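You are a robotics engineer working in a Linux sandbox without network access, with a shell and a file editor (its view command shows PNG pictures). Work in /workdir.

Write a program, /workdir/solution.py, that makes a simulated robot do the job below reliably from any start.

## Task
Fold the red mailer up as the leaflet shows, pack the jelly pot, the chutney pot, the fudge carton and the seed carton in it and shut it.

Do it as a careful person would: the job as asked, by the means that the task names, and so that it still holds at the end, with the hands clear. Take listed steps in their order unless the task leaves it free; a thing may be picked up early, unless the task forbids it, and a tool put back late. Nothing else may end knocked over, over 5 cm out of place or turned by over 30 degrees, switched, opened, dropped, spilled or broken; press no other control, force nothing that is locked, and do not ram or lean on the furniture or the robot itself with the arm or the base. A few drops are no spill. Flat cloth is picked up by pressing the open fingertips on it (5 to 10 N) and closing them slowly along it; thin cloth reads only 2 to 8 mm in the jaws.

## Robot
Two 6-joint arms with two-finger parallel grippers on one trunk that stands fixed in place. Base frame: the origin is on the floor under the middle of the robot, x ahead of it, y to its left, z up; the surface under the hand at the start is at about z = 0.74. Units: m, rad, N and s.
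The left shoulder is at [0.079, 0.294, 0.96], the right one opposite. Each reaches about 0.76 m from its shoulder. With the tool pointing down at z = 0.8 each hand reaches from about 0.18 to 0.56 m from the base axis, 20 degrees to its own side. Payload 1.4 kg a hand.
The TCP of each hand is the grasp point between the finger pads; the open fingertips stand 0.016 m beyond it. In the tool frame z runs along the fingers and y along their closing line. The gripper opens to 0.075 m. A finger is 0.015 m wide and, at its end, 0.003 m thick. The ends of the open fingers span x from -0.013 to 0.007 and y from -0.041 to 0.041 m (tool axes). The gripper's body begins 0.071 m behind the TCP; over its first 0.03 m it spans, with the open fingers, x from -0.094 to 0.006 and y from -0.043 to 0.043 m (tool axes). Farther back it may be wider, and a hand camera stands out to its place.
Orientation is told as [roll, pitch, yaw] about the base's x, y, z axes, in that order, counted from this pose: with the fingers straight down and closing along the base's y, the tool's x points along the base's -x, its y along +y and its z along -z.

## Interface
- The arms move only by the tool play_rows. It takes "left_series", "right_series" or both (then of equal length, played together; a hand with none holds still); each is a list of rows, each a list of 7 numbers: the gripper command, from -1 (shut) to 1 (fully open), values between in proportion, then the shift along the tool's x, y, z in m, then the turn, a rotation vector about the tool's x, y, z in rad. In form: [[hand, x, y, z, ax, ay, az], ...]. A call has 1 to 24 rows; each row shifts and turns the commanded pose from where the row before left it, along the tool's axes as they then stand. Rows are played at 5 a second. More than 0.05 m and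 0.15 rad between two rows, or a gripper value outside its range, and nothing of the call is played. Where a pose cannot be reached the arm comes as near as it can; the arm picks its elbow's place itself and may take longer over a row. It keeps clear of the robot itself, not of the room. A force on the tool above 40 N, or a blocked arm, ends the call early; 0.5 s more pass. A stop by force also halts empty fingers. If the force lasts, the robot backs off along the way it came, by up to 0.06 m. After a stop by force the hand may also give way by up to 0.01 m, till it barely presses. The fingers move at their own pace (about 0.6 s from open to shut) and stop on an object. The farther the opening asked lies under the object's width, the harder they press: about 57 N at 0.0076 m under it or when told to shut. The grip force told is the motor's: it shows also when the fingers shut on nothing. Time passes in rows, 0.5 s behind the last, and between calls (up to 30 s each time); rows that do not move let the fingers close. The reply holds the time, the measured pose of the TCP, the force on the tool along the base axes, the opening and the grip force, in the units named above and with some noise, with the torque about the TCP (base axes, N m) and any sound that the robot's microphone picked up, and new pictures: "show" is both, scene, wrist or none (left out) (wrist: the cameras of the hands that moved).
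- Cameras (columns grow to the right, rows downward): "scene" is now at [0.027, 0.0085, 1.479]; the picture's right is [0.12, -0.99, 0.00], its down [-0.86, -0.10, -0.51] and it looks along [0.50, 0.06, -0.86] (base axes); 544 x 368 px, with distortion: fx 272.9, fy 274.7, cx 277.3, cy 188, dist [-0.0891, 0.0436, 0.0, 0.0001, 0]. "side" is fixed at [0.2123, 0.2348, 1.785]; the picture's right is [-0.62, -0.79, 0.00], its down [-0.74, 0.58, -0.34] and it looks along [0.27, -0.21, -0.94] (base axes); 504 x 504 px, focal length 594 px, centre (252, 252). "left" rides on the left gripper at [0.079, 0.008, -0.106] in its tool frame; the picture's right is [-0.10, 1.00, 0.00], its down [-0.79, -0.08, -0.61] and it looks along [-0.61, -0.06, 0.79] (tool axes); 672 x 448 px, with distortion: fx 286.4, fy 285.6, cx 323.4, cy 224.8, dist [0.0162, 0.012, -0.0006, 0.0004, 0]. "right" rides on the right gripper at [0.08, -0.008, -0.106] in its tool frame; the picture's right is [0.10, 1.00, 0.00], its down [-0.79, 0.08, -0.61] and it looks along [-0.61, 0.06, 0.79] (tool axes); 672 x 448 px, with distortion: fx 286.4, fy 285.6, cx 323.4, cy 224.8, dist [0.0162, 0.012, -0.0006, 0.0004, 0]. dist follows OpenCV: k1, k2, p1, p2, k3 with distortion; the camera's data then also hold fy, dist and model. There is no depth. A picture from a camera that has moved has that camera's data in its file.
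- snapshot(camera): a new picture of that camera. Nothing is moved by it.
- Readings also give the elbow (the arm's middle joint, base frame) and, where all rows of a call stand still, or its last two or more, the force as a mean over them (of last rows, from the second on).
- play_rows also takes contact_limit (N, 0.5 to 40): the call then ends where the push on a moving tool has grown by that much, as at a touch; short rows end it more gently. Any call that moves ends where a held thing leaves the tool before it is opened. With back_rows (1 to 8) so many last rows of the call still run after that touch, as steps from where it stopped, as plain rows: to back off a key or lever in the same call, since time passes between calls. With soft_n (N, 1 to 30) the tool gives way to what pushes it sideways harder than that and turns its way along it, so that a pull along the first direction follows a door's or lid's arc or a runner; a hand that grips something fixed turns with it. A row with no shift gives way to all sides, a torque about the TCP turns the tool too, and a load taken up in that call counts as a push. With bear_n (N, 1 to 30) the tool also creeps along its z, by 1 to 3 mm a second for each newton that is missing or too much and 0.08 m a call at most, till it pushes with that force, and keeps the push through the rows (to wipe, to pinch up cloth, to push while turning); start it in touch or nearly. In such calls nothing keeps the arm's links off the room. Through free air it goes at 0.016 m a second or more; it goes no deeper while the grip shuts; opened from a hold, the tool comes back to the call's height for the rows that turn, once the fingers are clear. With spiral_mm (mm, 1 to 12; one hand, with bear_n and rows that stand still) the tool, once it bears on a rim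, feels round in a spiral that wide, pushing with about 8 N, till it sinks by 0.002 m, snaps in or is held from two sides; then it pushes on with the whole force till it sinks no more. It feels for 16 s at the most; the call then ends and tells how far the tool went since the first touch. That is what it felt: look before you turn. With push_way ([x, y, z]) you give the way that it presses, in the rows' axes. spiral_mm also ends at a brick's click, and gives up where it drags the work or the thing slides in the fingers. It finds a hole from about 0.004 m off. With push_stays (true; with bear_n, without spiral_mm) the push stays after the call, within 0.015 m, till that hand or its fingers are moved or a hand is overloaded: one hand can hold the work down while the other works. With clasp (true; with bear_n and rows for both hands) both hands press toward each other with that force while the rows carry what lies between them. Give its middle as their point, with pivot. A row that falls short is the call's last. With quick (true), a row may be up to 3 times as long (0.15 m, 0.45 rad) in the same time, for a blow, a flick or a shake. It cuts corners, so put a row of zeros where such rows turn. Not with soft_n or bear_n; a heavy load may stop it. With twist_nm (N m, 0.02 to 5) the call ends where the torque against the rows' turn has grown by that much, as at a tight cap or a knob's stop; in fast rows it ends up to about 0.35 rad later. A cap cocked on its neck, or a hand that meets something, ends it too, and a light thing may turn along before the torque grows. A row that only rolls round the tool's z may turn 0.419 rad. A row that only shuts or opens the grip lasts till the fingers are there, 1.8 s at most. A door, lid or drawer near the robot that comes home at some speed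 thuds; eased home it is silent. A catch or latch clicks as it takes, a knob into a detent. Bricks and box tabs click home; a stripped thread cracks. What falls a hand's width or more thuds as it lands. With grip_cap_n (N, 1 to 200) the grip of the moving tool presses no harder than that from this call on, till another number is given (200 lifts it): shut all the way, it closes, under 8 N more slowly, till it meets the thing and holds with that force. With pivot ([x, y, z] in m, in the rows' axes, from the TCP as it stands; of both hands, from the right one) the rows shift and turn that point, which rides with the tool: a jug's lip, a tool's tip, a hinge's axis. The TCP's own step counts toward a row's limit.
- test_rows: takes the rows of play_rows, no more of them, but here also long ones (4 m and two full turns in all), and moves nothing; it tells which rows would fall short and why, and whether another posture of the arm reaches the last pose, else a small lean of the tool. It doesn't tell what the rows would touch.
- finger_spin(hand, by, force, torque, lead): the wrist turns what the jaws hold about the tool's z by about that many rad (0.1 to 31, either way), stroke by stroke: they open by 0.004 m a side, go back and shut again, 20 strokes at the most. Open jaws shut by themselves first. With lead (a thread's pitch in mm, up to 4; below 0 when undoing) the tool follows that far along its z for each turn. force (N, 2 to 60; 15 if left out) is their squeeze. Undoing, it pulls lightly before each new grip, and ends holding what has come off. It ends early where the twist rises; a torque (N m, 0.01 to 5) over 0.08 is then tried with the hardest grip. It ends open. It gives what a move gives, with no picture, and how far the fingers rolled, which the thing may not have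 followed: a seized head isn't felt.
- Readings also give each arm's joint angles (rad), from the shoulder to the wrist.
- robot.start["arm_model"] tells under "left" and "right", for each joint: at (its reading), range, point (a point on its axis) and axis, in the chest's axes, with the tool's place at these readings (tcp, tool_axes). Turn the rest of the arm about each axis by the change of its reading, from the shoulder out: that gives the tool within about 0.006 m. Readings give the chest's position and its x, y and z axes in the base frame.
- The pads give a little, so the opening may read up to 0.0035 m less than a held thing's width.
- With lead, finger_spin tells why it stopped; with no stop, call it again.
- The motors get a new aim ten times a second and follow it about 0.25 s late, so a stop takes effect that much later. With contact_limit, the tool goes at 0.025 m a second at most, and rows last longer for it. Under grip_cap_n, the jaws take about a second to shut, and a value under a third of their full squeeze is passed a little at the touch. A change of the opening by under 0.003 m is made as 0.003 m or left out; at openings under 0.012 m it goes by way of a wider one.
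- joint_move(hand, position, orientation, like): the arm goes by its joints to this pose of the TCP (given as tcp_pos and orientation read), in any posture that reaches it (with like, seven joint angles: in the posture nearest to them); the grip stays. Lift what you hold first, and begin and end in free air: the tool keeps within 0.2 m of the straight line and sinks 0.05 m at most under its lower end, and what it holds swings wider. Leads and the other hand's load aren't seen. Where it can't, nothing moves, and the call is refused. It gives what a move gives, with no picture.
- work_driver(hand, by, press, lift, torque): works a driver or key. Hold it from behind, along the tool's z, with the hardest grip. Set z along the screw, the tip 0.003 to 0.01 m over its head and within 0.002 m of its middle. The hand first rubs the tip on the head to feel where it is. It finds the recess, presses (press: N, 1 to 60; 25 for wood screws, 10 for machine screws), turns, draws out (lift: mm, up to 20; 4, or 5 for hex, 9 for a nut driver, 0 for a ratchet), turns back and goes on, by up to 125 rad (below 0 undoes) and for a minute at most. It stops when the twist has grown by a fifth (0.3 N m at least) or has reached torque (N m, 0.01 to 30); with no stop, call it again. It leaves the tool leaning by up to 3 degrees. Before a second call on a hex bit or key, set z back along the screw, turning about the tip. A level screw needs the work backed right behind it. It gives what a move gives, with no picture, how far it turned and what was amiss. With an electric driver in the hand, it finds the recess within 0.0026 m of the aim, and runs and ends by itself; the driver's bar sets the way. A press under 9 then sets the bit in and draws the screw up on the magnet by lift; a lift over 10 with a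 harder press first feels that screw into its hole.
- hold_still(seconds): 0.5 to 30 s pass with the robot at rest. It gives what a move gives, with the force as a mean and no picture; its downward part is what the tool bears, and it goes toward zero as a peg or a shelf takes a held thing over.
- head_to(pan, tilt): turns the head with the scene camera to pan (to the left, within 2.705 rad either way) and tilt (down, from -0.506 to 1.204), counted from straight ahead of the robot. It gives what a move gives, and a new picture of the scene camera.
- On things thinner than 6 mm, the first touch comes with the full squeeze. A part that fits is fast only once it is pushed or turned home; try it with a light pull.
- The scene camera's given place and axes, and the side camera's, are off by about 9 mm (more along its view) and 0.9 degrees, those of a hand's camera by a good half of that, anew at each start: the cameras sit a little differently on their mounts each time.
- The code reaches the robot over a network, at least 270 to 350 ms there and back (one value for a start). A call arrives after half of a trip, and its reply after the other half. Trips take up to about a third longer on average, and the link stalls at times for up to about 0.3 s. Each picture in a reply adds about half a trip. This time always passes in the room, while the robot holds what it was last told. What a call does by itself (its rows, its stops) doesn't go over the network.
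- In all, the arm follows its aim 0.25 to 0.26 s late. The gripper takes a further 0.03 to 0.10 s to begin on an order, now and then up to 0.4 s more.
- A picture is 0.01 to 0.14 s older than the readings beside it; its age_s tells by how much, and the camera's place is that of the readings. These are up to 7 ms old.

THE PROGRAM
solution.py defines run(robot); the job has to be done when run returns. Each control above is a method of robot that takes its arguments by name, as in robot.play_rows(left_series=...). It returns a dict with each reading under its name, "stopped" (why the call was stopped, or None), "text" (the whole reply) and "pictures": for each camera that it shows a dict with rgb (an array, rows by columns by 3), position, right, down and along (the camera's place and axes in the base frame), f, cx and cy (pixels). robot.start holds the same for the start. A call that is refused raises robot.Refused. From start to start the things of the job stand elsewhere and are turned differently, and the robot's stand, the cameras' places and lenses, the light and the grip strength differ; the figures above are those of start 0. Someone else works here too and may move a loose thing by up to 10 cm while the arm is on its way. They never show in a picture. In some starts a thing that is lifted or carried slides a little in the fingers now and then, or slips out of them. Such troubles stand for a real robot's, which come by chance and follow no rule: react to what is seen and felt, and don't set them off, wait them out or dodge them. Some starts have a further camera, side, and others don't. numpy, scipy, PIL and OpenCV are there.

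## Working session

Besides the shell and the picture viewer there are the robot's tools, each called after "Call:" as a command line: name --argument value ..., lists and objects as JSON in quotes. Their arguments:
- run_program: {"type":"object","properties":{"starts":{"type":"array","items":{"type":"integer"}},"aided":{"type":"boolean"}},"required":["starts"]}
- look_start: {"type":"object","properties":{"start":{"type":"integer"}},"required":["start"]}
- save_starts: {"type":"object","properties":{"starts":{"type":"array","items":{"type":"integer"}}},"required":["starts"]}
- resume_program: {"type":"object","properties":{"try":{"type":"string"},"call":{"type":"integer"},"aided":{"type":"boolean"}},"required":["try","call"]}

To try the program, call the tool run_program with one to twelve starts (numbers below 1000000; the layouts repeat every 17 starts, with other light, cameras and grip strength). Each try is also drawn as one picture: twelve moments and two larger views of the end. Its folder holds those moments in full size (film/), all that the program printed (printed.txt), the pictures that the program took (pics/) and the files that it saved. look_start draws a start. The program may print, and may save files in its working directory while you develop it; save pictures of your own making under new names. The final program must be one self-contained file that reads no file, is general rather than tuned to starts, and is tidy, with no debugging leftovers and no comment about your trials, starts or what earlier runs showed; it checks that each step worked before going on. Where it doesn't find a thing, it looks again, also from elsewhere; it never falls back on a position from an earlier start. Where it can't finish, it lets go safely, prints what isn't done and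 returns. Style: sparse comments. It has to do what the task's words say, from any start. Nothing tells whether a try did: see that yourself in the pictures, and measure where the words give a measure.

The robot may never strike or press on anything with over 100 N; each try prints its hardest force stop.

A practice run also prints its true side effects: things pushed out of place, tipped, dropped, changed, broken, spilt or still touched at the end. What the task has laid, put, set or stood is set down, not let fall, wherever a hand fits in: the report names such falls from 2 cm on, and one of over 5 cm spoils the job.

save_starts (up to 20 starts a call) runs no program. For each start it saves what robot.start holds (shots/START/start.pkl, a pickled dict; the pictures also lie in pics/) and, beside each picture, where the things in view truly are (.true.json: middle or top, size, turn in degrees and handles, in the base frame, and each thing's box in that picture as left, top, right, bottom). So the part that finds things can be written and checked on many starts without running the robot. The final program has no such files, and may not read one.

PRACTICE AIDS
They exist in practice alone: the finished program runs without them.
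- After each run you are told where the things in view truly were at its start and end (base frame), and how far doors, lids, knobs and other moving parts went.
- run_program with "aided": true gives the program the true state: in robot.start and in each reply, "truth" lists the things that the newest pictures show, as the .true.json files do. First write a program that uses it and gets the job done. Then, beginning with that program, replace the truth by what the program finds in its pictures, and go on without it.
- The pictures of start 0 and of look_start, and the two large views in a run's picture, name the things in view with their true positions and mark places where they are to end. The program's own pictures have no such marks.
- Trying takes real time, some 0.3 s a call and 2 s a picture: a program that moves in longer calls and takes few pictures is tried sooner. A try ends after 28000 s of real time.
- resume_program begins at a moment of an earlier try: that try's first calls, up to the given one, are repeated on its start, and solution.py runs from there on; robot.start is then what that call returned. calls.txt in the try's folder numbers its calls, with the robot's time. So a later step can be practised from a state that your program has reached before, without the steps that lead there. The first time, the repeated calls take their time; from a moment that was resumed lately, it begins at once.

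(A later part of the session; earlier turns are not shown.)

Call:
run_program --starts '[35,39,40,43,36,44,49,38,41,50]' --aided true

```text
start 35: the program ran to its end; ended at 1485 s after 826 calls; force stops 1, the hardest at 40 N; side effects: none; picture: runs/068_start35/film.png
truly, at the start (base frame, m): red mailer middle [0.372, 0.095, 0.741], turned -82.0 degrees; jelly pot middle [0.335, 0.402, 0.756], turned 21.0 degrees; red mailer inside top [0.375, 0.096, 0.743], turned -82.0 degrees; chutney pot middle [0.583, 0.347, 0.756], turned 109.0 degrees; fudge carton middle [0.352, -0.206, 0.75], turned -67.0 degrees; seed carton middle [0.467, -0.273, 0.749], turned -97.0 degrees; red mailer left inner wall middle [0.343, 0.29, 0.741], turned to 0.0 degrees (shut 90.0, open 0.0); red mailer left wall top middle [0.348, 0.258, 0.741], turned to 0.0 degrees (shut 90.0, open 0.0); red mailer left outer wall middle [0.352, 0.226, 0.741], turned to -0.0 degrees (shut 90.0, open 0.0); red mailer left back ear middle [0.439, 0.232, 0.741], turned to 0.0 degrees (shut 90.0, open 0.0); red mailer right front ear middle [0.304, -0.042, 0.741], turned to -0.0 degrees (shut 90.0, open 0.0); red mailer left front ear middle [0.267, 0.207, 0.741], turned to -0.0 degrees (shut 90.0, open 0.0); red mailer left lid wing middle [0.529, 0.233, 0.741], turned to 0.0 degrees (shut 90.0, open 0.0); red mailer right wall top middle [0.395, -0.068, 0.741], turned to 0.0 degrees (shut 90.0, open 0.0); red mailer right outer wall middle [0.391, -0.036, 0.741], turned to -0.0 degrees (shut 90.0, open 0.0); red mailer right inner wall middle [0.4, -0.099, 0.741], turned to 0.0 degrees (shut 90.0, open 0.0)
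truly, at the end (base frame, m): red mailer middle [0.393, 0.0, 0.741], turned -85.0 degrees; jelly pot middle [0.417, 0.048, 0.759], turned 7.0 degrees; chutney pot middle [0.361, 0.046, 0.759], turned 109.0 degrees; fudge carton middle [0.401, -0.052, 0.753], turned 5.0 degrees; seed carton middle [0.4, -0.002, 0.752], turned -174.0 degrees
truly, parts that move: red mailer left inner wall turns from 90 (shut) to 0 (open) degrees: 0 at the start, 0 to 109.1 on the way, 87.1 at the end; red mailer left wall top turns from 90 (shut) to 0 (open) degrees: 0 at the start, 0 to 98.9 on the way, 92.2 at the end; red mailer left outer wall turns from 90 (shut) to 0 (open) degrees: -0 at the start, -0 to 90.4 on the way, 89.5 at the end; red mailer left back ear turns from 90 (shut) to 0 (open) degrees: 0 at the start, -7.3 to 154.4 on the way, 89.5 at the end; red mailer right front ear turns from 90 (shut) to 0 (open) degrees: -0 at the start, -27.6 to 169 on the way, 89.5 at the end; red mailer left front ear turns from 90 (shut) to 0 (open) degrees: -0 at the start, -27.6 to 168.2 on the way, 89.5 at the end; red mailer left lid wing turns from 90 (shut) to 0 (open) degrees: 0 at the start, 0 to 165.6 on the way, 96.5 at the end; red mailer right wall top turns from 90 (shut) to 0 (open) degrees: 0 at the start, 0 to 99 on the way, 81.4 at the end
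cal@1 room@58 drag@142 ends@167 ears@288 sideL@454 sideR@520 pack@578 flaps@703 shut@789 end@826 | again [382, 651] wrong [238, 244, 248, 255, 267, 272, 287, 294, 317, 349] t 1485 real 1791 front=89 back=91 lid=91 tuck=88 fearR=90 bearR=90 outerR=90 topR=81 innerR=98 wingR=97 fearL=90 bearL=90 outerL=90 topL=92 innerL=87 wingL=96

start 39: the program ran to its end; ended at 1373 s after 729 calls; force stops 0; side effects: none; picture: runs/068_start39/film.png
truly, at the start (base frame, m): red mailer middle [0.462, -0.146, 0.741], turned -68.0 degrees; jelly pot middle [0.492, 0.144, 0.756], turned 25.0 degrees; red mailer inside top [0.466, -0.144, 0.743], turned -68.0 degrees; chutney pot middle [0.449, 0.257, 0.756], turned 133.0 degrees; fudge carton middle [0.631, -0.511, 0.75], turned 178.0 degrees; seed carton middle [0.49, -0.484, 0.749], turned 171.0 degrees; red mailer right front ear middle [0.43, -0.295, 0.741], turned to -0.0 degrees (shut 90.0, open 0.0); red mailer left inner wall middle [0.388, 0.037, 0.741], turned to 0.0 degrees (shut 90.0, open 0.0)
truly, at the end (base frame, m): red mailer middle [0.402, -0.007, 0.741], turned -87.0 degrees; jelly pot middle [0.427, 0.038, 0.759], turned 46.0 degrees; red mailer inside top [0.406, -0.006, 0.743], turned -87.0 degrees; chutney pot middle [0.368, 0.042, 0.759], turned 143.0 degrees; fudge carton middle [0.409, -0.061, 0.753], turned -178.0 degrees; seed carton middle [0.406, -0.011, 0.752], turned -177.0 degrees
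truly, parts that move: red mailer right front ear turns from 90 (shut) to 0 (open) degrees: -0 at the start, -27.5 to 168.6 on the way, 89.5 at the end; red mailer left inner wall turns from 90 (shut) to 0 (open) degrees: 0 at the start, 0 to 108.7 on the way, 95.8 at the end; red mailer right inner wall turns from 90 (shut) to 0 (open) degrees: 0 at the start, 0 to 109.4 on the way, 97 at the end; red mailer right wall top turns from 90 (shut) to 0 (open) degrees: 0 at the start, 0 to 98.7 on the way, 82.2 at the end; red mailer right outer wall turns from 90 (shut) to 0 (open) degrees: -0 at the start, -0 to 90.1 on the way, 89.6 at the end; red mailer front wall turns from 90 (shut) to 0 (open) degrees: 0 at the start, 0 to 146.1 on the way, 89.2 at the end; red mailer left wall top turns from 90 (shut) to 0 (open) degrees: 0 at the start, 0 to 98.7 on the way, 83.4 at the end; red mailer left outer wall turns from 90 (shut) to 0 (open) degrees: -0 at the start, -0.1 to 90.4 on the way, 89.6 at the end
cal@1 room@58 drag@99 ends@119 ears@239 sideL@375 sideR@439 pack@498 flaps@605 shut@692 end@729 | again [] wrong [189, 195, 199, 206, 223, 238, 245, 267, 297] t 1373 real 1758 front=89 back=91 lid=91 tuck=88 fearR=90 bearR=90 outerR=90 topR=82 innerR=97 wingR=96 fearL=90 bearL=90 outerL=90 topL=83 innerL=96 wingL=97

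start 40: the program ran to its end; ended at 1313 s after 754 calls; force stops 0; side effects: none; picture: runs/068_start40/film.png
truly, at the start (base frame, m): red mailer middle [0.374, -0.029, 0.741], turned -16.0 degrees; jelly pot middle [0.271, 0.426, 0.756], turned 10.0 degrees; red mailer inside top [0.376, -0.025, 0.743], turned -16.0 degrees; chutney pot middle [0.572, 0.205, 0.756], turned -62.0 degrees; fudge carton middle [0.546, -0.358, 0.75], turned -146.0 degrees; seed carton middle [0.356, -0.229, 0.749], turned 65.0 degrees; red mailer left lid wing middle [0.314, 0.171, 0.741], turned to 0.0 degrees (shut 90.0, open 0.0); red mailer lid middle [0.423, 0.139, 0.741], turned to -0.0 degrees (shut 90.0, open 0.0); red mailer tuck flap middle [0.446, 0.218, 0.741], turned to -0.0 degrees (shut 90.0, open 0.0); red mailer left back ear middle [0.277, 0.089, 0.741], turned to 0.0 degrees (shut 90.0, open 0.0); red mailer back wall middle [0.399, 0.056, 0.741], turned to -0.0 degrees (shut 90.0, open 0.0); red mailer front wall middle [0.35, -0.113, 0.741], turned to 0.0 degrees (shut 90.0, open 0.0); red mailer left front ear middle [0.229, -0.077, 0.741], turned to -0.0 degrees (shut 90.0, open 0.0); red mailer right lid wing middle [0.532, 0.109, 0.741], turned to 0.0 degrees (shut 90.0, open 0.0); red mailer left outer wall middle [0.247, 0.008, 0.741], turned to -0.0 degrees (shut 90.0, open 0.0); red mailer left wall top middle [0.216, 0.017, 0.741], turned to -0.0 degrees (shut 90.0, open 0.0)
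truly, at the end (base frame, m): red mailer middle [0.421, 0.011, 0.741], turned -87.0 degrees; jelly pot middle [0.452, 0.057, 0.759], turned -63.0 degrees; red mailer inside top [0.425, 0.011, 0.743], turned -87.0 degrees; chutney pot middle [0.397, 0.059, 0.759], turned -49.0 degrees; fudge carton middle [0.424, -0.041, 0.753], turned -177.0 degrees
truly, parts that move: red mailer left lid wing turns from 90 (shut) to 0 (open) degrees: 0 at the start, 0 to 164.4 on the way, 96.3 at the end; red mailer lid turns from 90 (shut) to 0 (open) degrees: -0 at the start, -34.3 to 91.1 on the way, 91.1 at the end; red mailer tuck flap turns from 90 (shut) to 0 (open) degrees: -0 at the start, -2.9 to 116.4 on the way, 88.4 at the end; red mailer left back ear turns from 90 (shut) to 0 (open) degrees: 0 at the start, -7.9 to 151 on the way, 89.5 at the end; red mailer back wall turns from 90 (shut) to 0 (open) degrees: -0 at the start, -0 to 139.8 on the way, 91.2 at the end; red mailer front wall turns from 90 (shut) to 0 (open) degrees: 0 at the start, 0 to 145.9 on the way, 89.2 at the end; red mailer left front ear turns from 90 (shut) to 0 (open) degrees: -0 at the start, -26.8 to 167.9 on the way, 89.5 at the end; red mailer right lid wing turns from 90 (shut) to 0 (open) degrees: 0 at the start, 0 to 167.6 on the way, 98.9 at the end
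cal@1 room@58 drag@117 ends@124 ears@249 sideL@388 sideR@454 pack@517 flaps@629 shut@718 end@754 | again [] wrong [] t 1313 real 1643 front=89 back=91 lid=91 tuck=88 fearR=90 bearR=90 outerR=90 topR=91 innerR=88 wingR=99 fearL=90 bearL=90 outerL=90 topL=85 innerL=94 wingL=96

start 43: the program ran to its end; ended at 697 s after 337 calls; force stops 0; side effects: gift jelly was dropped, not set down; jelly pot was let fall 6 cm into its place; picture: runs/068_start43/film.png
truly, at the start (base frame, m): red mailer middle [0.377, -0.114, 0.741], turned -80.0 degrees; jelly pot middle [0.328, 0.328, 0.756], turned -15.0 degrees; red mailer inside top [0.381, -0.114, 0.743], turned -80.0 degrees; chutney pot middle [0.538, 0.393, 0.756], turned 62.0 degrees; fudge carton middle [0.326, -0.467, 0.75], turned 87.0 degrees; seed carton middle [0.398, -0.538, 0.749], turned -38.0 degrees; red mailer left inner wall middle [0.343, 0.079, 0.741], turned to 0.0 degrees (shut 90.0, open 0.0); red mailer left wall top middle [0.349, 0.048, 0.741], turned to 0.0 degrees (shut 90.0, open 0.0); red mailer right wall top middle [0.406, -0.277, 0.741], turned to 0.0 degrees (shut 90.0, open 0.0); red mailer right front ear middle [0.314, -0.253, 0.741], turned to -0.0 degrees (shut 90.0, open 0.0); red mailer right inner wall middle [0.412, -0.308, 0.741], turned to 0.0 degrees (shut 90.0, open 0.0); red mailer right outer wall middle [0.4, -0.245, 0.741], turned to -0.0 degrees (shut 90.0, open 0.0); red mailer left outer wall middle [0.354, 0.016, 0.741], turned to -0.0 degrees (shut 90.0, open 0.0); red mailer left front ear middle [0.27, -0.005, 0.741], turned to -0.0 degrees (shut 90.0, open 0.0); red mailer left back ear middle [0.441, 0.025, 0.741], turned to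 0.0 degrees (shut 90.0, open 0.0); red mailer right back ear middle [0.485, -0.223, 0.741], turned to 0.0 degrees (shut 90.0, open 0.0)
truly, at the end (base frame, m): red mailer middle [0.377, -0.114, 0.741], turned -80.0 degrees; jelly pot middle [0.341, 0.438, 0.756], turned 0.0 degrees; red mailer inside top [0.381, -0.114, 0.743], turned -80.0 degrees; chutney pot middle [0.391, 0.449, 0.756], turned 72.0 degrees; fudge carton middle [0.326, -0.467, 0.75], turned 87.0 degrees; seed carton middle [0.398, -0.538, 0.749], turned -38.0 degrees; red mailer right inner wall middle [0.412, -0.308, 0.741], turned to 0.0 degrees (shut 90.0, open 0.0); red mailer right front ear middle [0.314, -0.253, 0.741], turned to -0.0 degrees (shut 90.0, open 0.0); red mailer right wall top middle [0.406, -0.277, 0.741], turned to 0.0 degrees (shut 90.0, open 0.0); red mailer right outer wall middle [0.4, -0.245, 0.741], turned to -0.0 degrees (shut 90.0, open 0.0)
truly, parts that move: red mailer left inner wall turns from 90 (shut) to 0 (open) degrees: 0 at the start, 0 to 0 on the way, 0 at the end; red mailer left wall top turns from 90 (shut) to 0 (open) degrees: 0 at the start, 0 to 0 on the way, 0 at the end; red mailer right wall top turns from 90 (shut) to 0 (open) degrees: 0 at the start, 0 to 0 on the way, 0 at the end; red mailer right front ear turns from 90 (shut) to 0 (open) degrees: -0 at the start, -0 to -0 on the way, -0 at the end; red mailer right inner wall turns from 90 (shut) to 0 (open) degrees: 0 at the start, 0 to 0 on the way, 0 at the end; red mailer right outer wall turns from 90 (shut) to 0 (open) degrees: -0 at the start, -0 to -0 on the way, -0 at the end; red mailer left outer wall turns from 90 (shut) to 0 (open) degrees: -0 at the start, -0 to -0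 on the way, -0 at the end; red mailer left front ear turns from 90 (shut) to 0 (open) degrees: -0 at the start, -0 to -0 on the way, -0 at the end
cal@1 room@58 FAILED #337 Trouble('the goods cannot be moved out of the way') | again [87, 114, 141, 168, 195, 222, 249, 276, 303, 330] wrong [] t 696 real 663

start 36: the program ran to its end; ended at 1370 s after 745 calls; force stops 0; side effects: none; picture: runs/068_start36/film.png
truly, at the start (base frame, m): red mailer middle [0.421, 0.091, 0.741], turned -121.0 degrees; jelly pot middle [0.417, 0.463, 0.756], turned -19.0 degrees; red mailer inside top [0.424, 0.089, 0.743], turned -121.0 degrees; chutney pot middle [0.453, 0.342, 0.756], turned 159.0 degrees; fudge carton middle [0.355, -0.297, 0.75], turned 103.0 degrees; seed carton middle [0.461, -0.35, 0.749], turned 33.0 degrees; red mailer front wall middle [0.345, 0.136, 0.741], turned to 0.0 degrees (shut 90.0, open 0.0); red mailer left front ear middle [0.411, 0.244, 0.741], turned to -0.0 degrees (shut 90.0, open 0.0); red mailer right inner wall middle [0.319, -0.077, 0.741], turned to 0.0 degrees (shut 90.0, open 0.0); red mailer right wall top middle [0.335, -0.05, 0.741], turned to 0.0 degrees (shut 90.0, open 0.0); red mailer right outer wall middle [0.352, -0.023, 0.741], turned to -0.0 degrees (shut 90.0, open 0.0); red mailer left outer wall middle [0.489, 0.204, 0.741], turned to -0.0 degrees (shut 90.0, open 0.0); red mailer left wall top middle [0.506, 0.232, 0.741], turned to 0.0 degrees (shut 90.0, open 0.0); red mailer right back ear middle [0.43, -0.062, 0.741], turned to 0.0 degrees (shut 90.0, open 0.0); red mailer right front ear middle [0.281, 0.028, 0.741], turned to -0.0 degrees (shut 90.0, open 0.0); red mailer left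 inner wall middle [0.522, 0.259, 0.741], turned to 0.0 degrees (shut 90.0, open 0.0)
truly, at the end (base frame, m): red mailer middle [0.395, -0.005, 0.741], turned -88.0 degrees; jelly pot middle [0.426, 0.042, 0.759], turned -42.0 degrees; red mailer inside top [0.399, -0.005, 0.743], turned -88.0 degrees; chutney pot middle [0.374, 0.044, 0.759], turned 146.0 degrees; fudge carton middle [0.395, -0.061, 0.753], turned -179.0 degrees; seed carton middle [0.399, -0.014, 0.752], turned 2.0 degrees
truly, parts that move: red mailer front wall turns from 90 (shut) to 0 (open) degrees: 0 at the start, 0 to 147 on the way, 89.2 at the end; red mailer left front ear turns from 90 (shut) to 0 (open) degrees: -0 at the start, -28 to 169.2 on the way, 89.5 at the end; red mailer right inner wall turns from 90 (shut) to 0 (open) degrees: 0 at the start, 0 to 108.5 on the way, 97.9 at the end; red mailer right wall top turns from 90 (shut) to 0 (open) degrees: 0 at the start, 0 to 98.9 on the way, 81.3 at the end; red mailer right outer wall turns from 90 (shut) to 0 (open) degrees: -0 at the start, -0 to 90.4 on the way, 89.6 at the end; red mailer left outer wall turns from 90 (shut) to 0 (open) degrees: -0 at the start, -0 to 90.4 on the way, 89.6 at the end; red mailer left wall top turns from 90 (shut) to 0 (open) degrees: 0 at the start, -0.1 to 98.9 on the way, 82.9 at the end; red mailer right back ear turns from 90 (shut) to 0 (open) degrees: 0 at the start, -8.1 to 149.4 on the way, 89.5 at the end
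cal@1 room@58 drag@111 ends@125 ears@249 sideL@392 sideR@456 pack@512 flaps@622 shut@710 end@745 | again [] wrong [194, 203, 207, 214, 226, 231, 248, 255, 272, 278, 294, 310, 328, 335, 342, 372] t 1370 real 1683 front=89 back=91 lid=91 tuck=88 fearR=90 bearR=90 outerR=90 topR=81 innerR=98 wingR=97 fearL=90 bearL=90 outerL=90 topL=83 innerL=96 wingL=97

start 44: the program ran to its end; ended at 1354 s after 754 calls; force stops 0; side effects: none; picture: runs/068_start44/film.png
truly, at the start (base frame, m): red mailer middle [0.437, -0.013, 0.741], turned 50.0 degrees; jelly pot middle [0.406, 0.418, 0.756], turned 8.0 degrees; red mailer inside top [0.434, -0.01, 0.743], turned 50.0 degrees; chutney pot middle [0.604, 0.245, 0.756], turned -125.0 degrees; fudge carton middle [0.552, -0.2, 0.75], turned -102.0 degrees; seed carton middle [0.404, -0.371, 0.749], turned 85.0 degrees; red mailer left wall top middle [0.331, -0.14, 0.741], turned to 0.0 degrees (shut 90.0, open 0.0); red mailer left inner wall middle [0.311, -0.164, 0.741], turned to 0.0 degrees (shut 90.0, open 0.0); red mailer left outer wall middle [0.352, -0.115, 0.741], turned to -0.0 degrees (shut 90.0, open 0.0); red mailer left front ear middle [0.423, -0.165, 0.741], turned to -0.0 degrees (shut 90.0, open 0.0); red mailer left back ear middle [0.289, -0.054, 0.741], turned to 0.0 degrees (shut 90.0, open 0.0); red mailer tuck flap middle [0.239, 0.152, 0.741], turned to -0.0 degrees (shut 90.0, open 0.0); red mailer lid middle [0.303, 0.099, 0.741], turned to -0.0 degrees (shut 90.0, open 0.0); red mailer right lid wing middle [0.375, 0.187, 0.741], turned to 0.0 degrees (shut 90.0, open 0.0); red mailer front wall middle [0.504, -0.069, 0.741], turned to 0.0 degrees (shut 90.0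, open 0.0); red mailer back wall middle [0.369, 0.044, 0.741], turned to -0.0 degrees (shut 90.0, open 0.0)
truly, at the end (base frame, m): red mailer middle [0.39, -0.001, 0.741], turned -85.0 degrees; jelly pot middle [0.411, 0.049, 0.759], turned -6.0 degrees; red mailer inside top [0.394, 0.0, 0.743], turned -85.0 degrees; chutney pot middle [0.354, 0.045, 0.759], turned -109.0 degrees; fudge carton middle [0.398, -0.055, 0.753], turned -175.0 degrees; seed carton middle [0.392, -0.002, 0.752], turned -175.0 degrees
truly, parts that move: red mailer left wall top turns from 90 (shut) to 0 (open) degrees: 0 at the start, 0 to 98.4 on the way, 91.8 at the end; red mailer left inner wall turns from 90 (shut) to 0 (open) degrees: 0 at the start, 0 to 107.6 on the way, 87.5 at the end; red mailer left outer wall turns from 90 (shut) to 0 (open) degrees: -0 at the start, -0 to 90.4 on the way, 89.5 at the end; red mailer left front ear turns from 90 (shut) to 0 (open) degrees: -0 at the start, -24.6 to 165.8 on the way, 89.5 at the end; red mailer left back ear turns from 90 (shut) to 0 (open) degrees: 0 at the start, -6.6 to 151.2 on the way, 89.5 at the end; red mailer tuck flap turns from 90 (shut) to 0 (open) degrees: -0 at the start, -2.2 to 128.6 on the way, 88.5 at the end; red mailer lid turns from 90 (shut) to 0 (open) degrees: -0 at the start, -37.2 to 91.1 on the way, 91.1 at the end; red mailer right lid wing turns from 90 (shut) to 0 (open) degrees: 0 at the start, 0 to 163.7 on the way, 96.5 at the end
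cal@1 room@58 drag@116 ends@135 ears@254 sideL@397 sideR@464 pack@524 flaps@631 shut@717 end@754 | again [] wrong [] t 1354 real 1740 front=89 back=91 lid=91 tuck=88 fearR=90 bearR=90 outerR=90 topR=86 innerR=94 wingR=96 fearL=90 bearL=90 outerL=90 topL=92 innerL=88 wingL=96

start 49: the program ran to its end; ended at 1337 s after 756 calls; force stops 0; side effects: none; picture: runs/068_start49/film.png
truly, at the start (base frame, m): red mailer middle [0.394, -0.038, 0.741], turned -124.0 degrees; jelly pot middle [0.569, 0.276, 0.756], turned -89.0 degrees; red mailer inside top [0.398, -0.041, 0.743], turned -124.0 degrees; chutney pot middle [0.314, 0.293, 0.756], turned -172.0 degrees; fudge carton middle [0.368, -0.449, 0.75], turned 143.0 degrees; seed carton middle [0.373, -0.29, 0.749], turned -180.0 degrees; red mailer right wall top middle [0.302, -0.175, 0.741], turned to 0.0 degrees (shut 90.0, open 0.0); red mailer right back ear middle [0.395, -0.191, 0.741], turned to 0.0 degrees (shut 90.0, open 0.0); red mailer right outer wall middle [0.32, -0.148, 0.741], turned to -0.0 degrees (shut 90.0, open 0.0); red mailer right inner wall middle [0.284, -0.201, 0.741], turned to 0.0 degrees (shut 90.0, open 0.0); red mailer front wall middle [0.322, 0.011, 0.741], turned to 0.0 degrees (shut 90.0, open 0.0); red mailer left front ear middle [0.393, 0.115, 0.741], turned to -0.0 degrees (shut 90.0, open 0.0); red mailer right lid wing middle [0.476, -0.231, 0.741], turned to 0.0 degrees (shut 90.0, open 0.0); red mailer right front ear middle [0.252, -0.094, 0.741], turned to -0.0 degrees (shut 90.0, open 0.0); red mailer left outer wall middle [0.469, 0.071, 0.741], turned to -0.0 degrees (shut 90.0, open 0.0); red mailer back wall middle [0.467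, -0.088, 0.741], turned to -0.0 degrees (shut 90.0, open 0.0)
truly, at the end (base frame, m): red mailer middle [0.392, 0.005, 0.741], turned -85.0 degrees; jelly pot middle [0.419, 0.053, 0.759], turned -81.0 degrees; red mailer inside top [0.396, 0.005, 0.743], turned -85.0 degrees; chutney pot middle [0.369, 0.054, 0.759], turned -161.0 degrees; fudge carton middle [0.396, -0.045, 0.753], turned -175.0 degrees; seed carton middle [0.397, 0.003, 0.752], turned -174.0 degrees
truly, parts that move: red mailer right wall top turns from 90 (shut) to 0 (open) degrees: 0 at the start, -0.1 to 99.2 on the way, 81.3 at the end; red mailer right back ear turns from 90 (shut) to 0 (open) degrees: 0 at the start, -6.8 to 150.2 on the way, 89.5 at the end; red mailer right outer wall turns from 90 (shut) to 0 (open) degrees: -0 at the start, -0 to 90.4 on the way, 89.6 at the end; red mailer right inner wall turns from 90 (shut) to 0 (open) degrees: 0 at the start, -0.1 to 108.6 on the way, 97.9 at the end; red mailer front wall turns from 90 (shut) to 0 (open) degrees: 0 at the start, 0 to 142.5 on the way, 89.2 at the end; red mailer left front ear turns from 90 (shut) to 0 (open) degrees: -0 at the start, -17.3 to 168.6 on the way, 89.5 at the end; red mailer right lid wing turns from 90 (shut) to 0 (open) degrees: 0 at the start, 0 to 165.2 on the way, 96.5 at the end; red mailer right front ear turns from 90 (shut) to 0 (open) degrees: -0 at the start, -17.3 to 167.4 on the way, 89.5 at the end
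cal@1 room@58 drag@118 ends@132 ears@255 sideL@398 sideR@461 pack@519 flaps@631 shut@718 end@756 | again [] wrong [] t 1336 real 1650 front=89 back=91 lid=91 tuck=88 fearR=90 bearR=90 outerR=90 topR=81 innerR=98 wingR=96 fearL=90 bearL=90 outerL=90 topL=91 innerL=89 wingL=96

start 38: the program ran to its end; ended at 1365 s after 779 calls; force stops 0; side effects: none; picture: runs/068_start38/film.png
truly, at the start (base frame, m): red mailer middle [0.489, 0.062, 0.741], turned -40.0 degrees; jelly pot middle [0.388, 0.514, 0.756], turned -126.0 degrees; red mailer inside top [0.492, 0.065, 0.743], turned -40.0 degrees; chutney pot middle [0.501, 0.368, 0.756], turned -58.0 degrees; fudge carton middle [0.686, -0.193, 0.75], turned 161.0 degrees; seed carton middle [0.458, -0.266, 0.749], turned 65.0 degrees; red mailer left inner wall middle [0.338, 0.188, 0.741], turned to 0.0 degrees (shut 90.0, open 0.0); red mailer left wall top middle [0.363, 0.168, 0.741], turned to 0.0 degrees (shut 90.0, open 0.0); red mailer left outer wall middle [0.388, 0.147, 0.741], turned to -0.0 degrees (shut 90.0, open 0.0); red mailer left back ear middle [0.448, 0.209, 0.741], turned to 0.0 degrees (shut 90.0, open 0.0); red mailer left front ear middle [0.337, 0.076, 0.741], turned to -0.0 degrees (shut 90.0, open 0.0); red mailer left lid wing middle [0.515, 0.269, 0.741], turned to 0.0 degrees (shut 90.0, open 0.0); red mailer back wall middle [0.546, 0.129, 0.741], turned to -0.0 degrees (shut 90.0, open 0.0); red mailer front wall middle [0.432, -0.006, 0.741], turned to 0.0 degrees (shut 90.0, open 0.0); red mailer lid middle [0.601, 0.195, 0.741], turned to -0.0 degrees (shut 90.0, open 0.0); red mailer tuck flap middle [0.655, 0.258, 0.741], turned to -0.0 degrees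 (shut 90.0, open 0.0)
truly, at the end (base frame, m): red mailer middle [0.398, -0.008, 0.741], turned -85.0 degrees; jelly pot middle [0.425, 0.039, 0.759], turned -155.0 degrees; red mailer inside top [0.402, -0.008, 0.743], turned -85.0 degrees; chutney pot middle [0.372, 0.043, 0.759], turned -61.0 degrees; fudge carton middle [0.403, -0.062, 0.753], turned -175.0 degrees; seed carton middle [0.403, -0.012, 0.752], turned 5.0 degrees
truly, parts that move: red mailer left inner wall turns from 90 (shut) to 0 (open) degrees: 0 at the start, 0 to 109.1 on the way, 97.3 at the end; red mailer left wall top turns from 90 (shut) to 0 (open) degrees: 0 at the start, 0 to 98.6 on the way, 82 at the end; red mailer left outer wall turns from 90 (shut) to 0 (open) degrees: -0 at the start, -0.4 to 90.5 on the way, 89.6 at the end; red mailer left back ear turns from 90 (shut) to 0 (open) degrees: 0 at the start, -7.7 to 151.8 on the way, 89.5 at the end; red mailer left front ear turns from 90 (shut) to 0 (open) degrees: -0 at the start, -23.2 to 167.7 on the way, 89.5 at the end; red mailer left lid wing turns from 90 (shut) to 0 (open) degrees: 0 at the start, 0 to 165.5 on the way, 96.5 at the end; red mailer back wall turns from 90 (shut) to 0 (open) degrees: -0 at the start, -0 to 139.7 on the way, 91.3 at the end; red mailer front wall turns from 90 (shut) to 0 (open) degrees: 0 at the start, 0 to 144.6 on the way, 89.1 at the end
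cal@1 room@58 drag@129 ends@158 ears@281 sideL@424 sideR@486 pack@541 flaps@651 shut@741 end@779 | again [81] wrong [229, 236, 240, 247, 264, 280, 287, 310] t 1365 real 1661 front=89 back=91 lid=91 tuck=89 fearR=90 bearR=90 outerR=90 topR=84 innerR=95 wingR=96 fearL=90 bearL=90 outerL=90 topL=82 innerL=97 wingL=96

start 41: the program ran to its end; ended at 1384 s after 776 calls; force stops 0; side effects: none; picture: runs/068_start41/film.png
truly, at the start (base frame, m): red mailer middle [0.453, 0.082, 0.741], turned -34.0 degrees; jelly pot middle [0.418, 0.341, 0.756], turned 16.0 degrees; red mailer inside top [0.455, 0.086, 0.743], turned -34.0 degrees; chutney pot middle [0.311, 0.334, 0.756], turned 78.0 degrees; fudge carton middle [0.571, -0.339, 0.75], turned 98.0 degrees; seed carton middle [0.513, -0.135, 0.749], turned -3.0 degrees; red mailer left inner wall middle [0.291, 0.193, 0.741], turned to 0.0 degrees (shut 90.0, open 0.0); red mailer left wall top middle [0.317, 0.175, 0.741], turned to 0.0 degrees (shut 90.0, open 0.0); red mailer left back ear middle [0.398, 0.225, 0.741], turned to 0.0 degrees (shut 90.0, open 0.0); red mailer left outer wall middle [0.344, 0.157, 0.741], turned to -0.0 degrees (shut 90.0, open 0.0); red mailer left lid wing middle [0.458, 0.291, 0.741], turned to 0.0 degrees (shut 90.0, open 0.0); red mailer left front ear middle [0.3, 0.082, 0.741], turned to -0.0 degrees (shut 90.0, open 0.0); red mailer back wall middle [0.503, 0.155, 0.741], turned to -0.0 degrees (shut 90.0, open 0.0); red mailer lid middle [0.551, 0.226, 0.741], turned to -0.0 degrees (shut 90.0, open 0.0); red mailer front wall middle [0.404, 0.01, 0.741], turned to 0.0 degrees (shut 90.0, open 0.0); red mailer tuck flap middle [0.598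, 0.295, 0.741], turned to -0.0 degrees (shut 90.0, open 0.0)
truly, at the end (base frame, m): red mailer middle [0.404, 0.004, 0.741], turned -87.0 degrees; jelly pot middle [0.436, 0.051, 0.759], turned 14.0 degrees; red mailer inside top [0.408, 0.005, 0.743], turned -87.0 degrees; chutney pot middle [0.385, 0.056, 0.759], turned 76.0 degrees; fudge carton middle [0.414, -0.046, 0.753], turned -179.0 degrees; seed carton middle [0.41, 0.002, 0.752], turned 2.0 degrees
truly, parts that move: red mailer left inner wall turns from 90 (shut) to 0 (open) degrees: 0 at the start, 0 to 108.9 on the way, 92.8 at the end; red mailer left wall top turns from 90 (shut) to 0 (open) degrees: 0 at the start, 0 to 98.9 on the way, 86.4 at the end; red mailer left back ear turns from 90 (shut) to 0 (open) degrees: 0 at the start, -7.3 to 150.9 on the way, 89.5 at the end; red mailer left outer wall turns from 90 (shut) to 0 (open) degrees: -0 at the start, -0 to 90.4 on the way, 89.5 at the end; red mailer left lid wing turns from 90 (shut) to 0 (open) degrees: 0 at the start, 0 to 158.7 on the way, 93.6 at the end; red mailer left front ear turns from 90 (shut) to 0 (open) degrees: -0 at the start, -29.4 to 167.4 on the way, 89.5 at the end; red mailer back wall turns from 90 (shut) to 0 (open) degrees: -0 at the start, -0 to 139.5 on the way, 91.3 at the end; red mailer lid turns from 90 (shut) to 0 (open) degrees: -0 at the start, -38.8 to 91 on the way, 91 at the end
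cal@1 room@58 drag@139 ends@153 ears@276 sideL@420 sideR@483 pack@540 flaps@652 shut@740 end@776 | again [] wrong [223, 231, 235, 242, 254, 259, 275, 282, 306, 338] t 1384 real 1759 front=89 back=91 lid=91 tuck=88 fearR=90 bearR=90 outerR=90 topR=81 innerR=98 wingR=95 fearL=90 bearL=90 outerL=90 topL=86 innerL=93 wingL=94

start 50: the program ran to its end; ended at 1404 s after 801 calls; force stops 0; side effects: none; picture: runs/068_start50/film.png
truly, at the start (base frame, m): red mailer middle [0.3, -0.002, 0.741], turned -103.0 degrees; jelly pot middle [0.243, 0.371, 0.756], turned -172.0 degrees; red mailer inside top [0.304, -0.003, 0.743], turned -103.0 degrees; chutney pot middle [0.375, 0.451, 0.756], turned -66.0 degrees; fudge carton middle [0.273, -0.36, 0.75], turned 88.0 degrees; seed carton middle [0.381, -0.274, 0.749], turned 69.0 degrees; red mailer left outer wall middle [0.329, 0.127, 0.741], turned to -0.0 degrees (shut 90.0, open 0.0); red mailer left wall top middle [0.336, 0.159, 0.741], turned to 0.0 degrees (shut 90.0, open 0.0); red mailer left front ear middle [0.243, 0.14, 0.741], turned to -0.0 degrees (shut 90.0, open 0.0); red mailer right outer wall middle [0.271, -0.131, 0.741], turned to -0.0 degrees (shut 90.0, open 0.0); red mailer left inner wall middle [0.343, 0.19, 0.741], turned to 0.0 degrees (shut 90.0, open 0.0); red mailer right front ear middle [0.187, -0.106, 0.741], turned to -0.0 degrees (shut 90.0, open 0.0); red mailer right wall top middle [0.263, -0.163, 0.741], turned to 0.0 degrees (shut 90.0, open 0.0); red mailer left back ear middle [0.412, 0.102, 0.741], turned to 0.0 degrees (shut 90.0, open 0.0); red mailer right inner wall middle [0.256, -0.194, 0.741], turned to 0.0 degrees (shut 90.0, open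 0.0); red mailer right back ear middle [0.357, -0.144, 0.741], turned to 0.0 degrees (shut 90.0, open 0.0)
truly, at the end (base frame, m): red mailer middle [0.403, -0.008, 0.741], turned -86.0 degrees; jelly pot middle [0.428, 0.042, 0.759], turned 174.0 degrees; chutney pot middle [0.381, 0.042, 0.759], turned -86.0 degrees; fudge carton middle [0.414, -0.06, 0.753], turned -177.0 degrees; seed carton middle [0.404, -0.01, 0.752], turned 4.0 degrees; dolly peg middle [0.281, -0.916, 0.748], turned -92.0 degrees
truly, parts that move: red mailer left outer wall turns from 90 (shut) to 0 (open) degrees: -0 at the start, -0 to 90.4 on the way, 89.5 at the end; red mailer left wall top turns from 90 (shut) to 0 (open) degrees: 0 at the start, 0 to 91 on the way, 84 at the end; red mailer left front ear turns from 90 (shut) to 0 (open) degrees: -0 at the start, -26.8 to 168 on the way, 89.5 at the end; red mailer right outer wall turns from 90 (shut) to 0 (open) degrees: -0 at the start, -0 to 90.2 on the way, 89.6 at the end; red mailer left inner wall turns from 90 (shut) to 0 (open) degrees: 0 at the start, 0 to 108.5 on the way, 95.2 at the end; red mailer right front ear turns from 90 (shut) to 0 (open) degrees: -0 at the start, -26.8 to 169.9 on the way, 89.5 at the end; red mailer right wall top turns from 90 (shut) to 0 (open) degrees: 0 at the start, 0 to 98.8 on the way, 82.3 at the end; red mailer left back ear turns from 90 (shut) to 0 (open) degrees: 0 at the start, -5.5 to 150.7 on the way, 89.5 at the end
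cal@1 room@58 drag@114 ends@144 ears@266 sideL@411 sideR@478 pack@535 flaps@677 shut@764 end@801 | again [568, 630] wrong [216, 222, 226, 233, 245, 250, 265, 272, 289, 296, 311, 328, 348, 354, 359, 391] t 1404 real 1788 front=89 back=91 lid=91 tuck=88 fearR=90 bearR=90 outerR=90 topR=82 innerR=97 wingR=95 fearL=90 bearL=90 outerL=90 topL=84 innerL=95 wingL=96
```

```bash
cd /workdir && ./lg 068_start43 room | head -150
```

```text
== room@58
blank 0.809433962264151
chutney pot miss 0.08538842 [0.004 0.001 0 ] 0 10.990866196605669 20
chutney pot miss 0.09255648 [0.001 0 0 ] 0 10.990866196605669 20
#68 at good [-0.685 -1.172 1.304] l[-470 251 11] F[-0.1 0.3 -0.5] g72 |  
#69 gripped l[-470 250 10] F[-0.1 0 0.4] g43 |  
#73 down 2 l[-552 115 10] F[-0 0.4 -1.2] g43 |  
blank 0.8150943396226416
jelly pot miss 0.1309773 [0.003 0.001 0 ] 0 5.813717179335097 10
jelly pot miss 0.1199061 [0 0 0] 0 5.813717179335097 10
#84 at good [1.309 0.278 0.542] l[-443 32 11] F[0.1 -0.2 0.2] g72 |  
#85 gripped l[-444 32 11] F[0.2 -0.1 -0.2] g43 |  
 >>#87 ['stopped in row 6 (left hand): the held thing left the tool; the commanded pose is now the measured one']
Trying again: stopped in row 6 (left hand): the held thing left the tool
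 at <lambda>:1285 park:1270 carry:1231 set_down:1206 travel:989 move:780 play:762
 look#94 d[0 -0] y-0.0 sh0.81 0s 
blank 0.8113207547169812
Trying again: not to be seen: jelly pot
 at clear:1282
 look#121 d[0 -0] y-0.0 sh0.81 0s 
blank 0.8037735849056604
Trying again: not to be seen: jelly pot
 at clear:1282
 look#148 d[0 -0] y-0.0 sh0.81 0s 
blank 0.809433962264151
Trying again: not to be seen: jelly pot
 at clear:1282
 look#175 d[0 -0] y-0.0 sh0.81 0s 
blank 0.809433962264151
Trying again: not to be seen: jelly pot
 at clear:1282
 look#202 d[0 -0] y-0.0 sh0.81 0s 
blank 0.8056603773584906
Trying again: not to be seen: jelly pot
 at clear:1282
 look#229 d[0 -0] y-0.0 sh0.82 0s 
blank 0.8150943396226416
Trying again: not to be seen: jelly pot
 at clear:1282
 look#256 d[0 -0] y-0.0 sh0.81 0s 
blank 0.8150943396226416
Trying again: not to be seen: jelly pot
 at clear:1282
 look#283 d[0 -0] y0.0 sh0.81 0s 
blank 0.8113207547169812
Trying again: not to be seen: jelly pot
 at clear:1282
 look#310 d[0 -0] y-0.0 sh0.81 0s 
blank 0.8132075471698114
Trying again: not to be seen: jelly pot
 at clear:1282
 look#337 d[0 -0] y-0.0 sh0.81 0s 
Traceback (most recent call last):
 File "solution.py", line 2150, in stages
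 f()
 ~^^
 File "solution.py", line 1285, in make_room
 self.until(clear, lambda: self.park(*crowding()), 'the goods cannot be moved out of the way', tries=10)
 ~~~~~~~~~~^^^^^^^^^^^^^^^^^^^^^^^^^^^^^^^^^^^^^^^^^^^^^^^^^^^^^^^^^^^^^^^^^^^^^^^^^^^^^^^^^^^^^^^^^^^^^
 File "solution.py", line 1030, in until
 raise Trouble(failure)
<run_path>.Trouble: the goods cannot be moved out of the way

cal@1 room@58 FAILED #337 Trouble('the goods cannot be moved out of the way') | again [87, 114, 141, 168, 195, 222, 249, 276, 303, 330] wrong [] t 696 real 663 
```

```bash
cd /workdir && cat src/goods.py
```

```text
GRASP = vec(-.002, 0, .008)
# Each good's place in the tray and the tilts of the fingers that can set it there.
SLOTS_IN_TRAY = {'jelly pot': ((-.046, .028), (35, 38)), 'chutney pot': ((-.046, -.021), (22, 27)),
                 'fudge carton': ((.052, .002), (28, 33, 38)), 'seed carton': ((.003, .002), (28, 33, 38))}


def gripping(name, at, heading, tilt, up=0.):
    """The hand at a good that stands on `at`, its fingers pointing toward heading and its camera back."""
    ahead = vec(cd(heading), sd(heading), 0)
    return tool(at + UP * (.004 + .45 * GOODS[name][0][2] + up), leaning(-ahead, tilt), -ahead, GRASP)


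def bearing(hand, at):
    return np.degrees(np.arctan2(at[1] - .3 * SIDE[hand], at[0] - .06))


class Handling(Job):
    def find_goods(self, *wanted):
        """Looks for the goods that are not packed yet, from further places while a wanted one is missing. True if none is."""
        names, self.goods = [name for name in GOODS if name not in self.packed], {}
        looks = [('scene', None)] + [(hand, (x, y, .18, 90, tilt, 90)) for x, y, tilt in ((.36, .42, 5), (.5, .25, 15), (.3, .2, 0)) for hand in SIDE]
        for camera, place in looks:
            if place:
                self.travel(camera, (*stance(camera, *place), OPEN))
            for name, (at, yaw) in find_goods(self.view(camera), self.table, names).items():
                if all(np.linalg.norm(at - other) > .036 for other, _ in self.goods.values()):
                    self.goods.setdefault(name, (at, yaw))
            if place:
                self.aside(camera)
            if all(name in self.goods for name in wanted or names):
                return True
        return False

    def grips(self, name, tilts, crosswise=False):
        """The ways to grip a good, best first: hand, heading, tilt and the width between the jaws."""
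        (at, yaw), (length, width, _), out = self.goods[name], GOODS[name][0], []
        hand = 'left' if at[1] > 0 else 'right'
        radial = bearing(hand, at)
        if 'pot' in name:
            ways = [(radial + turn, width) for turn in range(-105, 106, 15)]
        else:
            ways = [(yaw + turn, length if turn % 180 else width) for turn in range(0, 360, 90 if crosswise else 180)]
        for heading, size in ways:
            space = self.space(hand, min(OPEN, size + .028), without=(name,))
            for tilt in tilts:
                room = space.room(*[gripping(name, at, heading, tilt, up) for up in (.012, .04, .07)])
                if room > .003:
                    out.append((min(room, .012) - 4e-5 * (abs(wrap(heading - radial, 180)) + abs(tilt - 20)) - .3 * (size - width), hand, heading, tilt, size))
        return [way[1:] for way in sorted(out, reverse=True)]

    def take(self, name, hand, heading, tilt, size):
        """Grips a good and lifts it. Returns its width in the jaws, where it stood and the hand's heading there."""
        a, (at, yaw), gap = self.arms, self.goods[name], min(OPEN, size + .028)

        def over(up, gap=gap):
            return (*gripping(name, at, heading, tilt, up), gap)

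        self.travel(hand, over(.06))
        for within in (.017, .008):
            miss, now, turned = match_good(self.view(hand), name, at)
            turn = wrap(turned - yaw, 90)
            print(name, 'miss', miss, now - at, turn, heading, tilt)  #D
            if miss > .5 or abs(turn) > 12 or np.abs(now - at).max() > within:
                raise Mishap(f'the {name} is no longer where it was')
            at, yaw, heading = now, turned, heading + turn
            a.move(hand, over(.036))
            a.settle(hand)
        a.move(hand, *map(over, (.02, .011, .005, .001, 0)))
        a.trail[hand] = [over(.06)]
        say(self, f'at good {(a.pose(hand)[0] - over(0)[0]) * 1e3}', [hand])  #D
        if a.pose(hand)[0][2] > over(.008)[0][2]:
            raise Mishap(f'a finger stands on the {name}')
        a.move(hand, *[over(0, 0)] * 3, grip_cap_n=14)
        a.trail[hand] = [over(.06)]
        say(self, 'gripped', [hand])  #D
        size = min(GOODS[name][0], key=lambda side: abs(side - a.opening(hand)) - .004 * (side == size))
        if abs(a.opening(hand) - size) > .006:
            raise Mishap(f'the {name} is not in the fingers')
        a.move(hand, *[over(.03, 0)] * 2, step=.015, carrying=True)
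        del self.goods[name]
        return size, at, heading

    def set_down(self, name, hand, tilt, size, spots, heading, high):
        """Carries the held good to that high over the first spot, lowers it and lets go.
        If it touches down early, the next spot is tried."""
        a, (length, width, height) = self.arms, GOODS[name][0]
        p, R = gripping(name, np.zeros(3), 0, tilt)
        load = [(vec(x * (length + width - size), y * size, z * height) / 2 - p) @ R for x in (-1, 0, 1) for y in (-1, 0, 1) for z in (0, 2)]
        self.travel(hand, gripping(name, spots[0], heading, tilt, high), load=load)
        for k, at in enumerate(spots):
            way = [gripping(name, at, heading, tilt, up) for up in (.04 if k else high, .022, .013, .007, .002, -.002, -.002)]
            if k:
                a.move(hand, way[0], step=.015, carrying=True)
            a.settle(hand, carrying=True)
            a.move(hand, *way, step=.015, carrying=True)
            early = a.pose(hand)[0][2] - way[-1][0][2]
            say(self, f'down {early * 1e3:.0f}', [hand])  #D
            if a.opening(hand) < size - .012:
                raise Mishap(f'the {name} has slipped out')
            if early < .012:
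                break
        if early > .024:
            raise Mishap(f'the {name} does not go down')
        above = (*a.raised(hand, max(high + .005, .05)), size + .009)
        a.trail[hand] = [above]
        a.move(hand, a.pose(hand), *[(*a.pose(hand), size + .009)] * 3)
        a.move(hand, above, step=.025, grip_cap_n=200)

    def carry(self, name, way, place, high):
        """Takes a good to place(), some spots and a heading. If that fails, it is put back."""
        a, (hand, _, tilt, _) = self.arms, way
        size, at, heading = self.take(name, *way)
        try:
            self.set_down(name, hand, tilt, size, *place(), high)
        except Mishap:
            if a.gap[hand] == 0 and a.opening(hand) > size - .012:
                a.move(hand, a.raised(hand, .004), *a.trail[hand][:1], step=.02)
                self.set_down(name, hand, tilt, size, [at], heading, .03)
            raise

    def in_the_way(self, at, margin=0.):
        return (at[0] < .66 and abs(at[1]) < .42 + margin) or np.linalg.norm(at - self.box.o) < .33 + margin

    def parking(self, name, hand, tilt, size):
        """A free place at the side, and the hand's heading there."""
        start, width, out = self.goods[name][0], GOODS[name][0][1], []
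        space = self.space(hand, size + .009, without=(name,))
        for x in np.arange(.3, .56, .025):
            for y in np.arange(.45, .58, .025):
                at = vec(x, y * SIDE[hand], TABLE)
                free = min([.11] + [np.linalg.norm(at - other) for n, (other, _) in self.goods.items() if n != name])
                if self.table.holds(at, .055) and not self.in_the_way(at, .025) and free > .085:
                    cost = np.linalg.norm(at - (.4, .46 * SIDE[hand], TABLE)) + .2 * np.linalg.norm(at - start) - 2 * free
                    out += [(cost + 1e-3 * abs(turn), at, bearing(hand, at) + turn) for turn in (0, -25, 25)]

        def fits(at, heading, tilt):
            return space.room(*[gripping(name, at, heading, tilt, up) for up in (.012, .05)]) > .006

        for handy in (True, False):
            for _, at, heading in sorted(out, key=lambda o: o[0]):
                for turn in (0,) if size == width else (-90, 90):
                    if fits(at, heading + turn, tilt) and (not handy or fits(at, heading, SLOTS_IN_TRAY[name][1][0])):
                        return [at], heading + turn
        return None

    def park(self, *names):
        """Moves one of these goods to the side, where it is easy to take again."""
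        for name in names:
            for tilts in ((10, 20, 30, 40, 0, -30), (44, -40), (48, -50)):
                for way in self.grips(name, tilts, crosswise=True):
                    place = self.parking(name, way[0], *way[2:])
                    if place:
                        self.carry(name, way, lambda: place, .03)
                        self.aside(way[0])
                        return
        raise Trouble(f'the {names[0]} cannot be gripped where it is')

    def make_room(self):
        def crowding():
            return sorted((name for name, (at, _) in self.goods.items() if self.in_the_way(at)), key=lambda n: -abs(self.goods[n][0][1]))

        def clear():
            self.look_at_blank()
            if not self.find_goods():
                raise Mishap('not to be seen: ' + ', '.join(name for name in GOODS if name not in self.goods))
            return not crowding()

        self.until(clear, lambda: self.park(*crowding()), 'the goods cannot be moved out of the way', tries=10)
```

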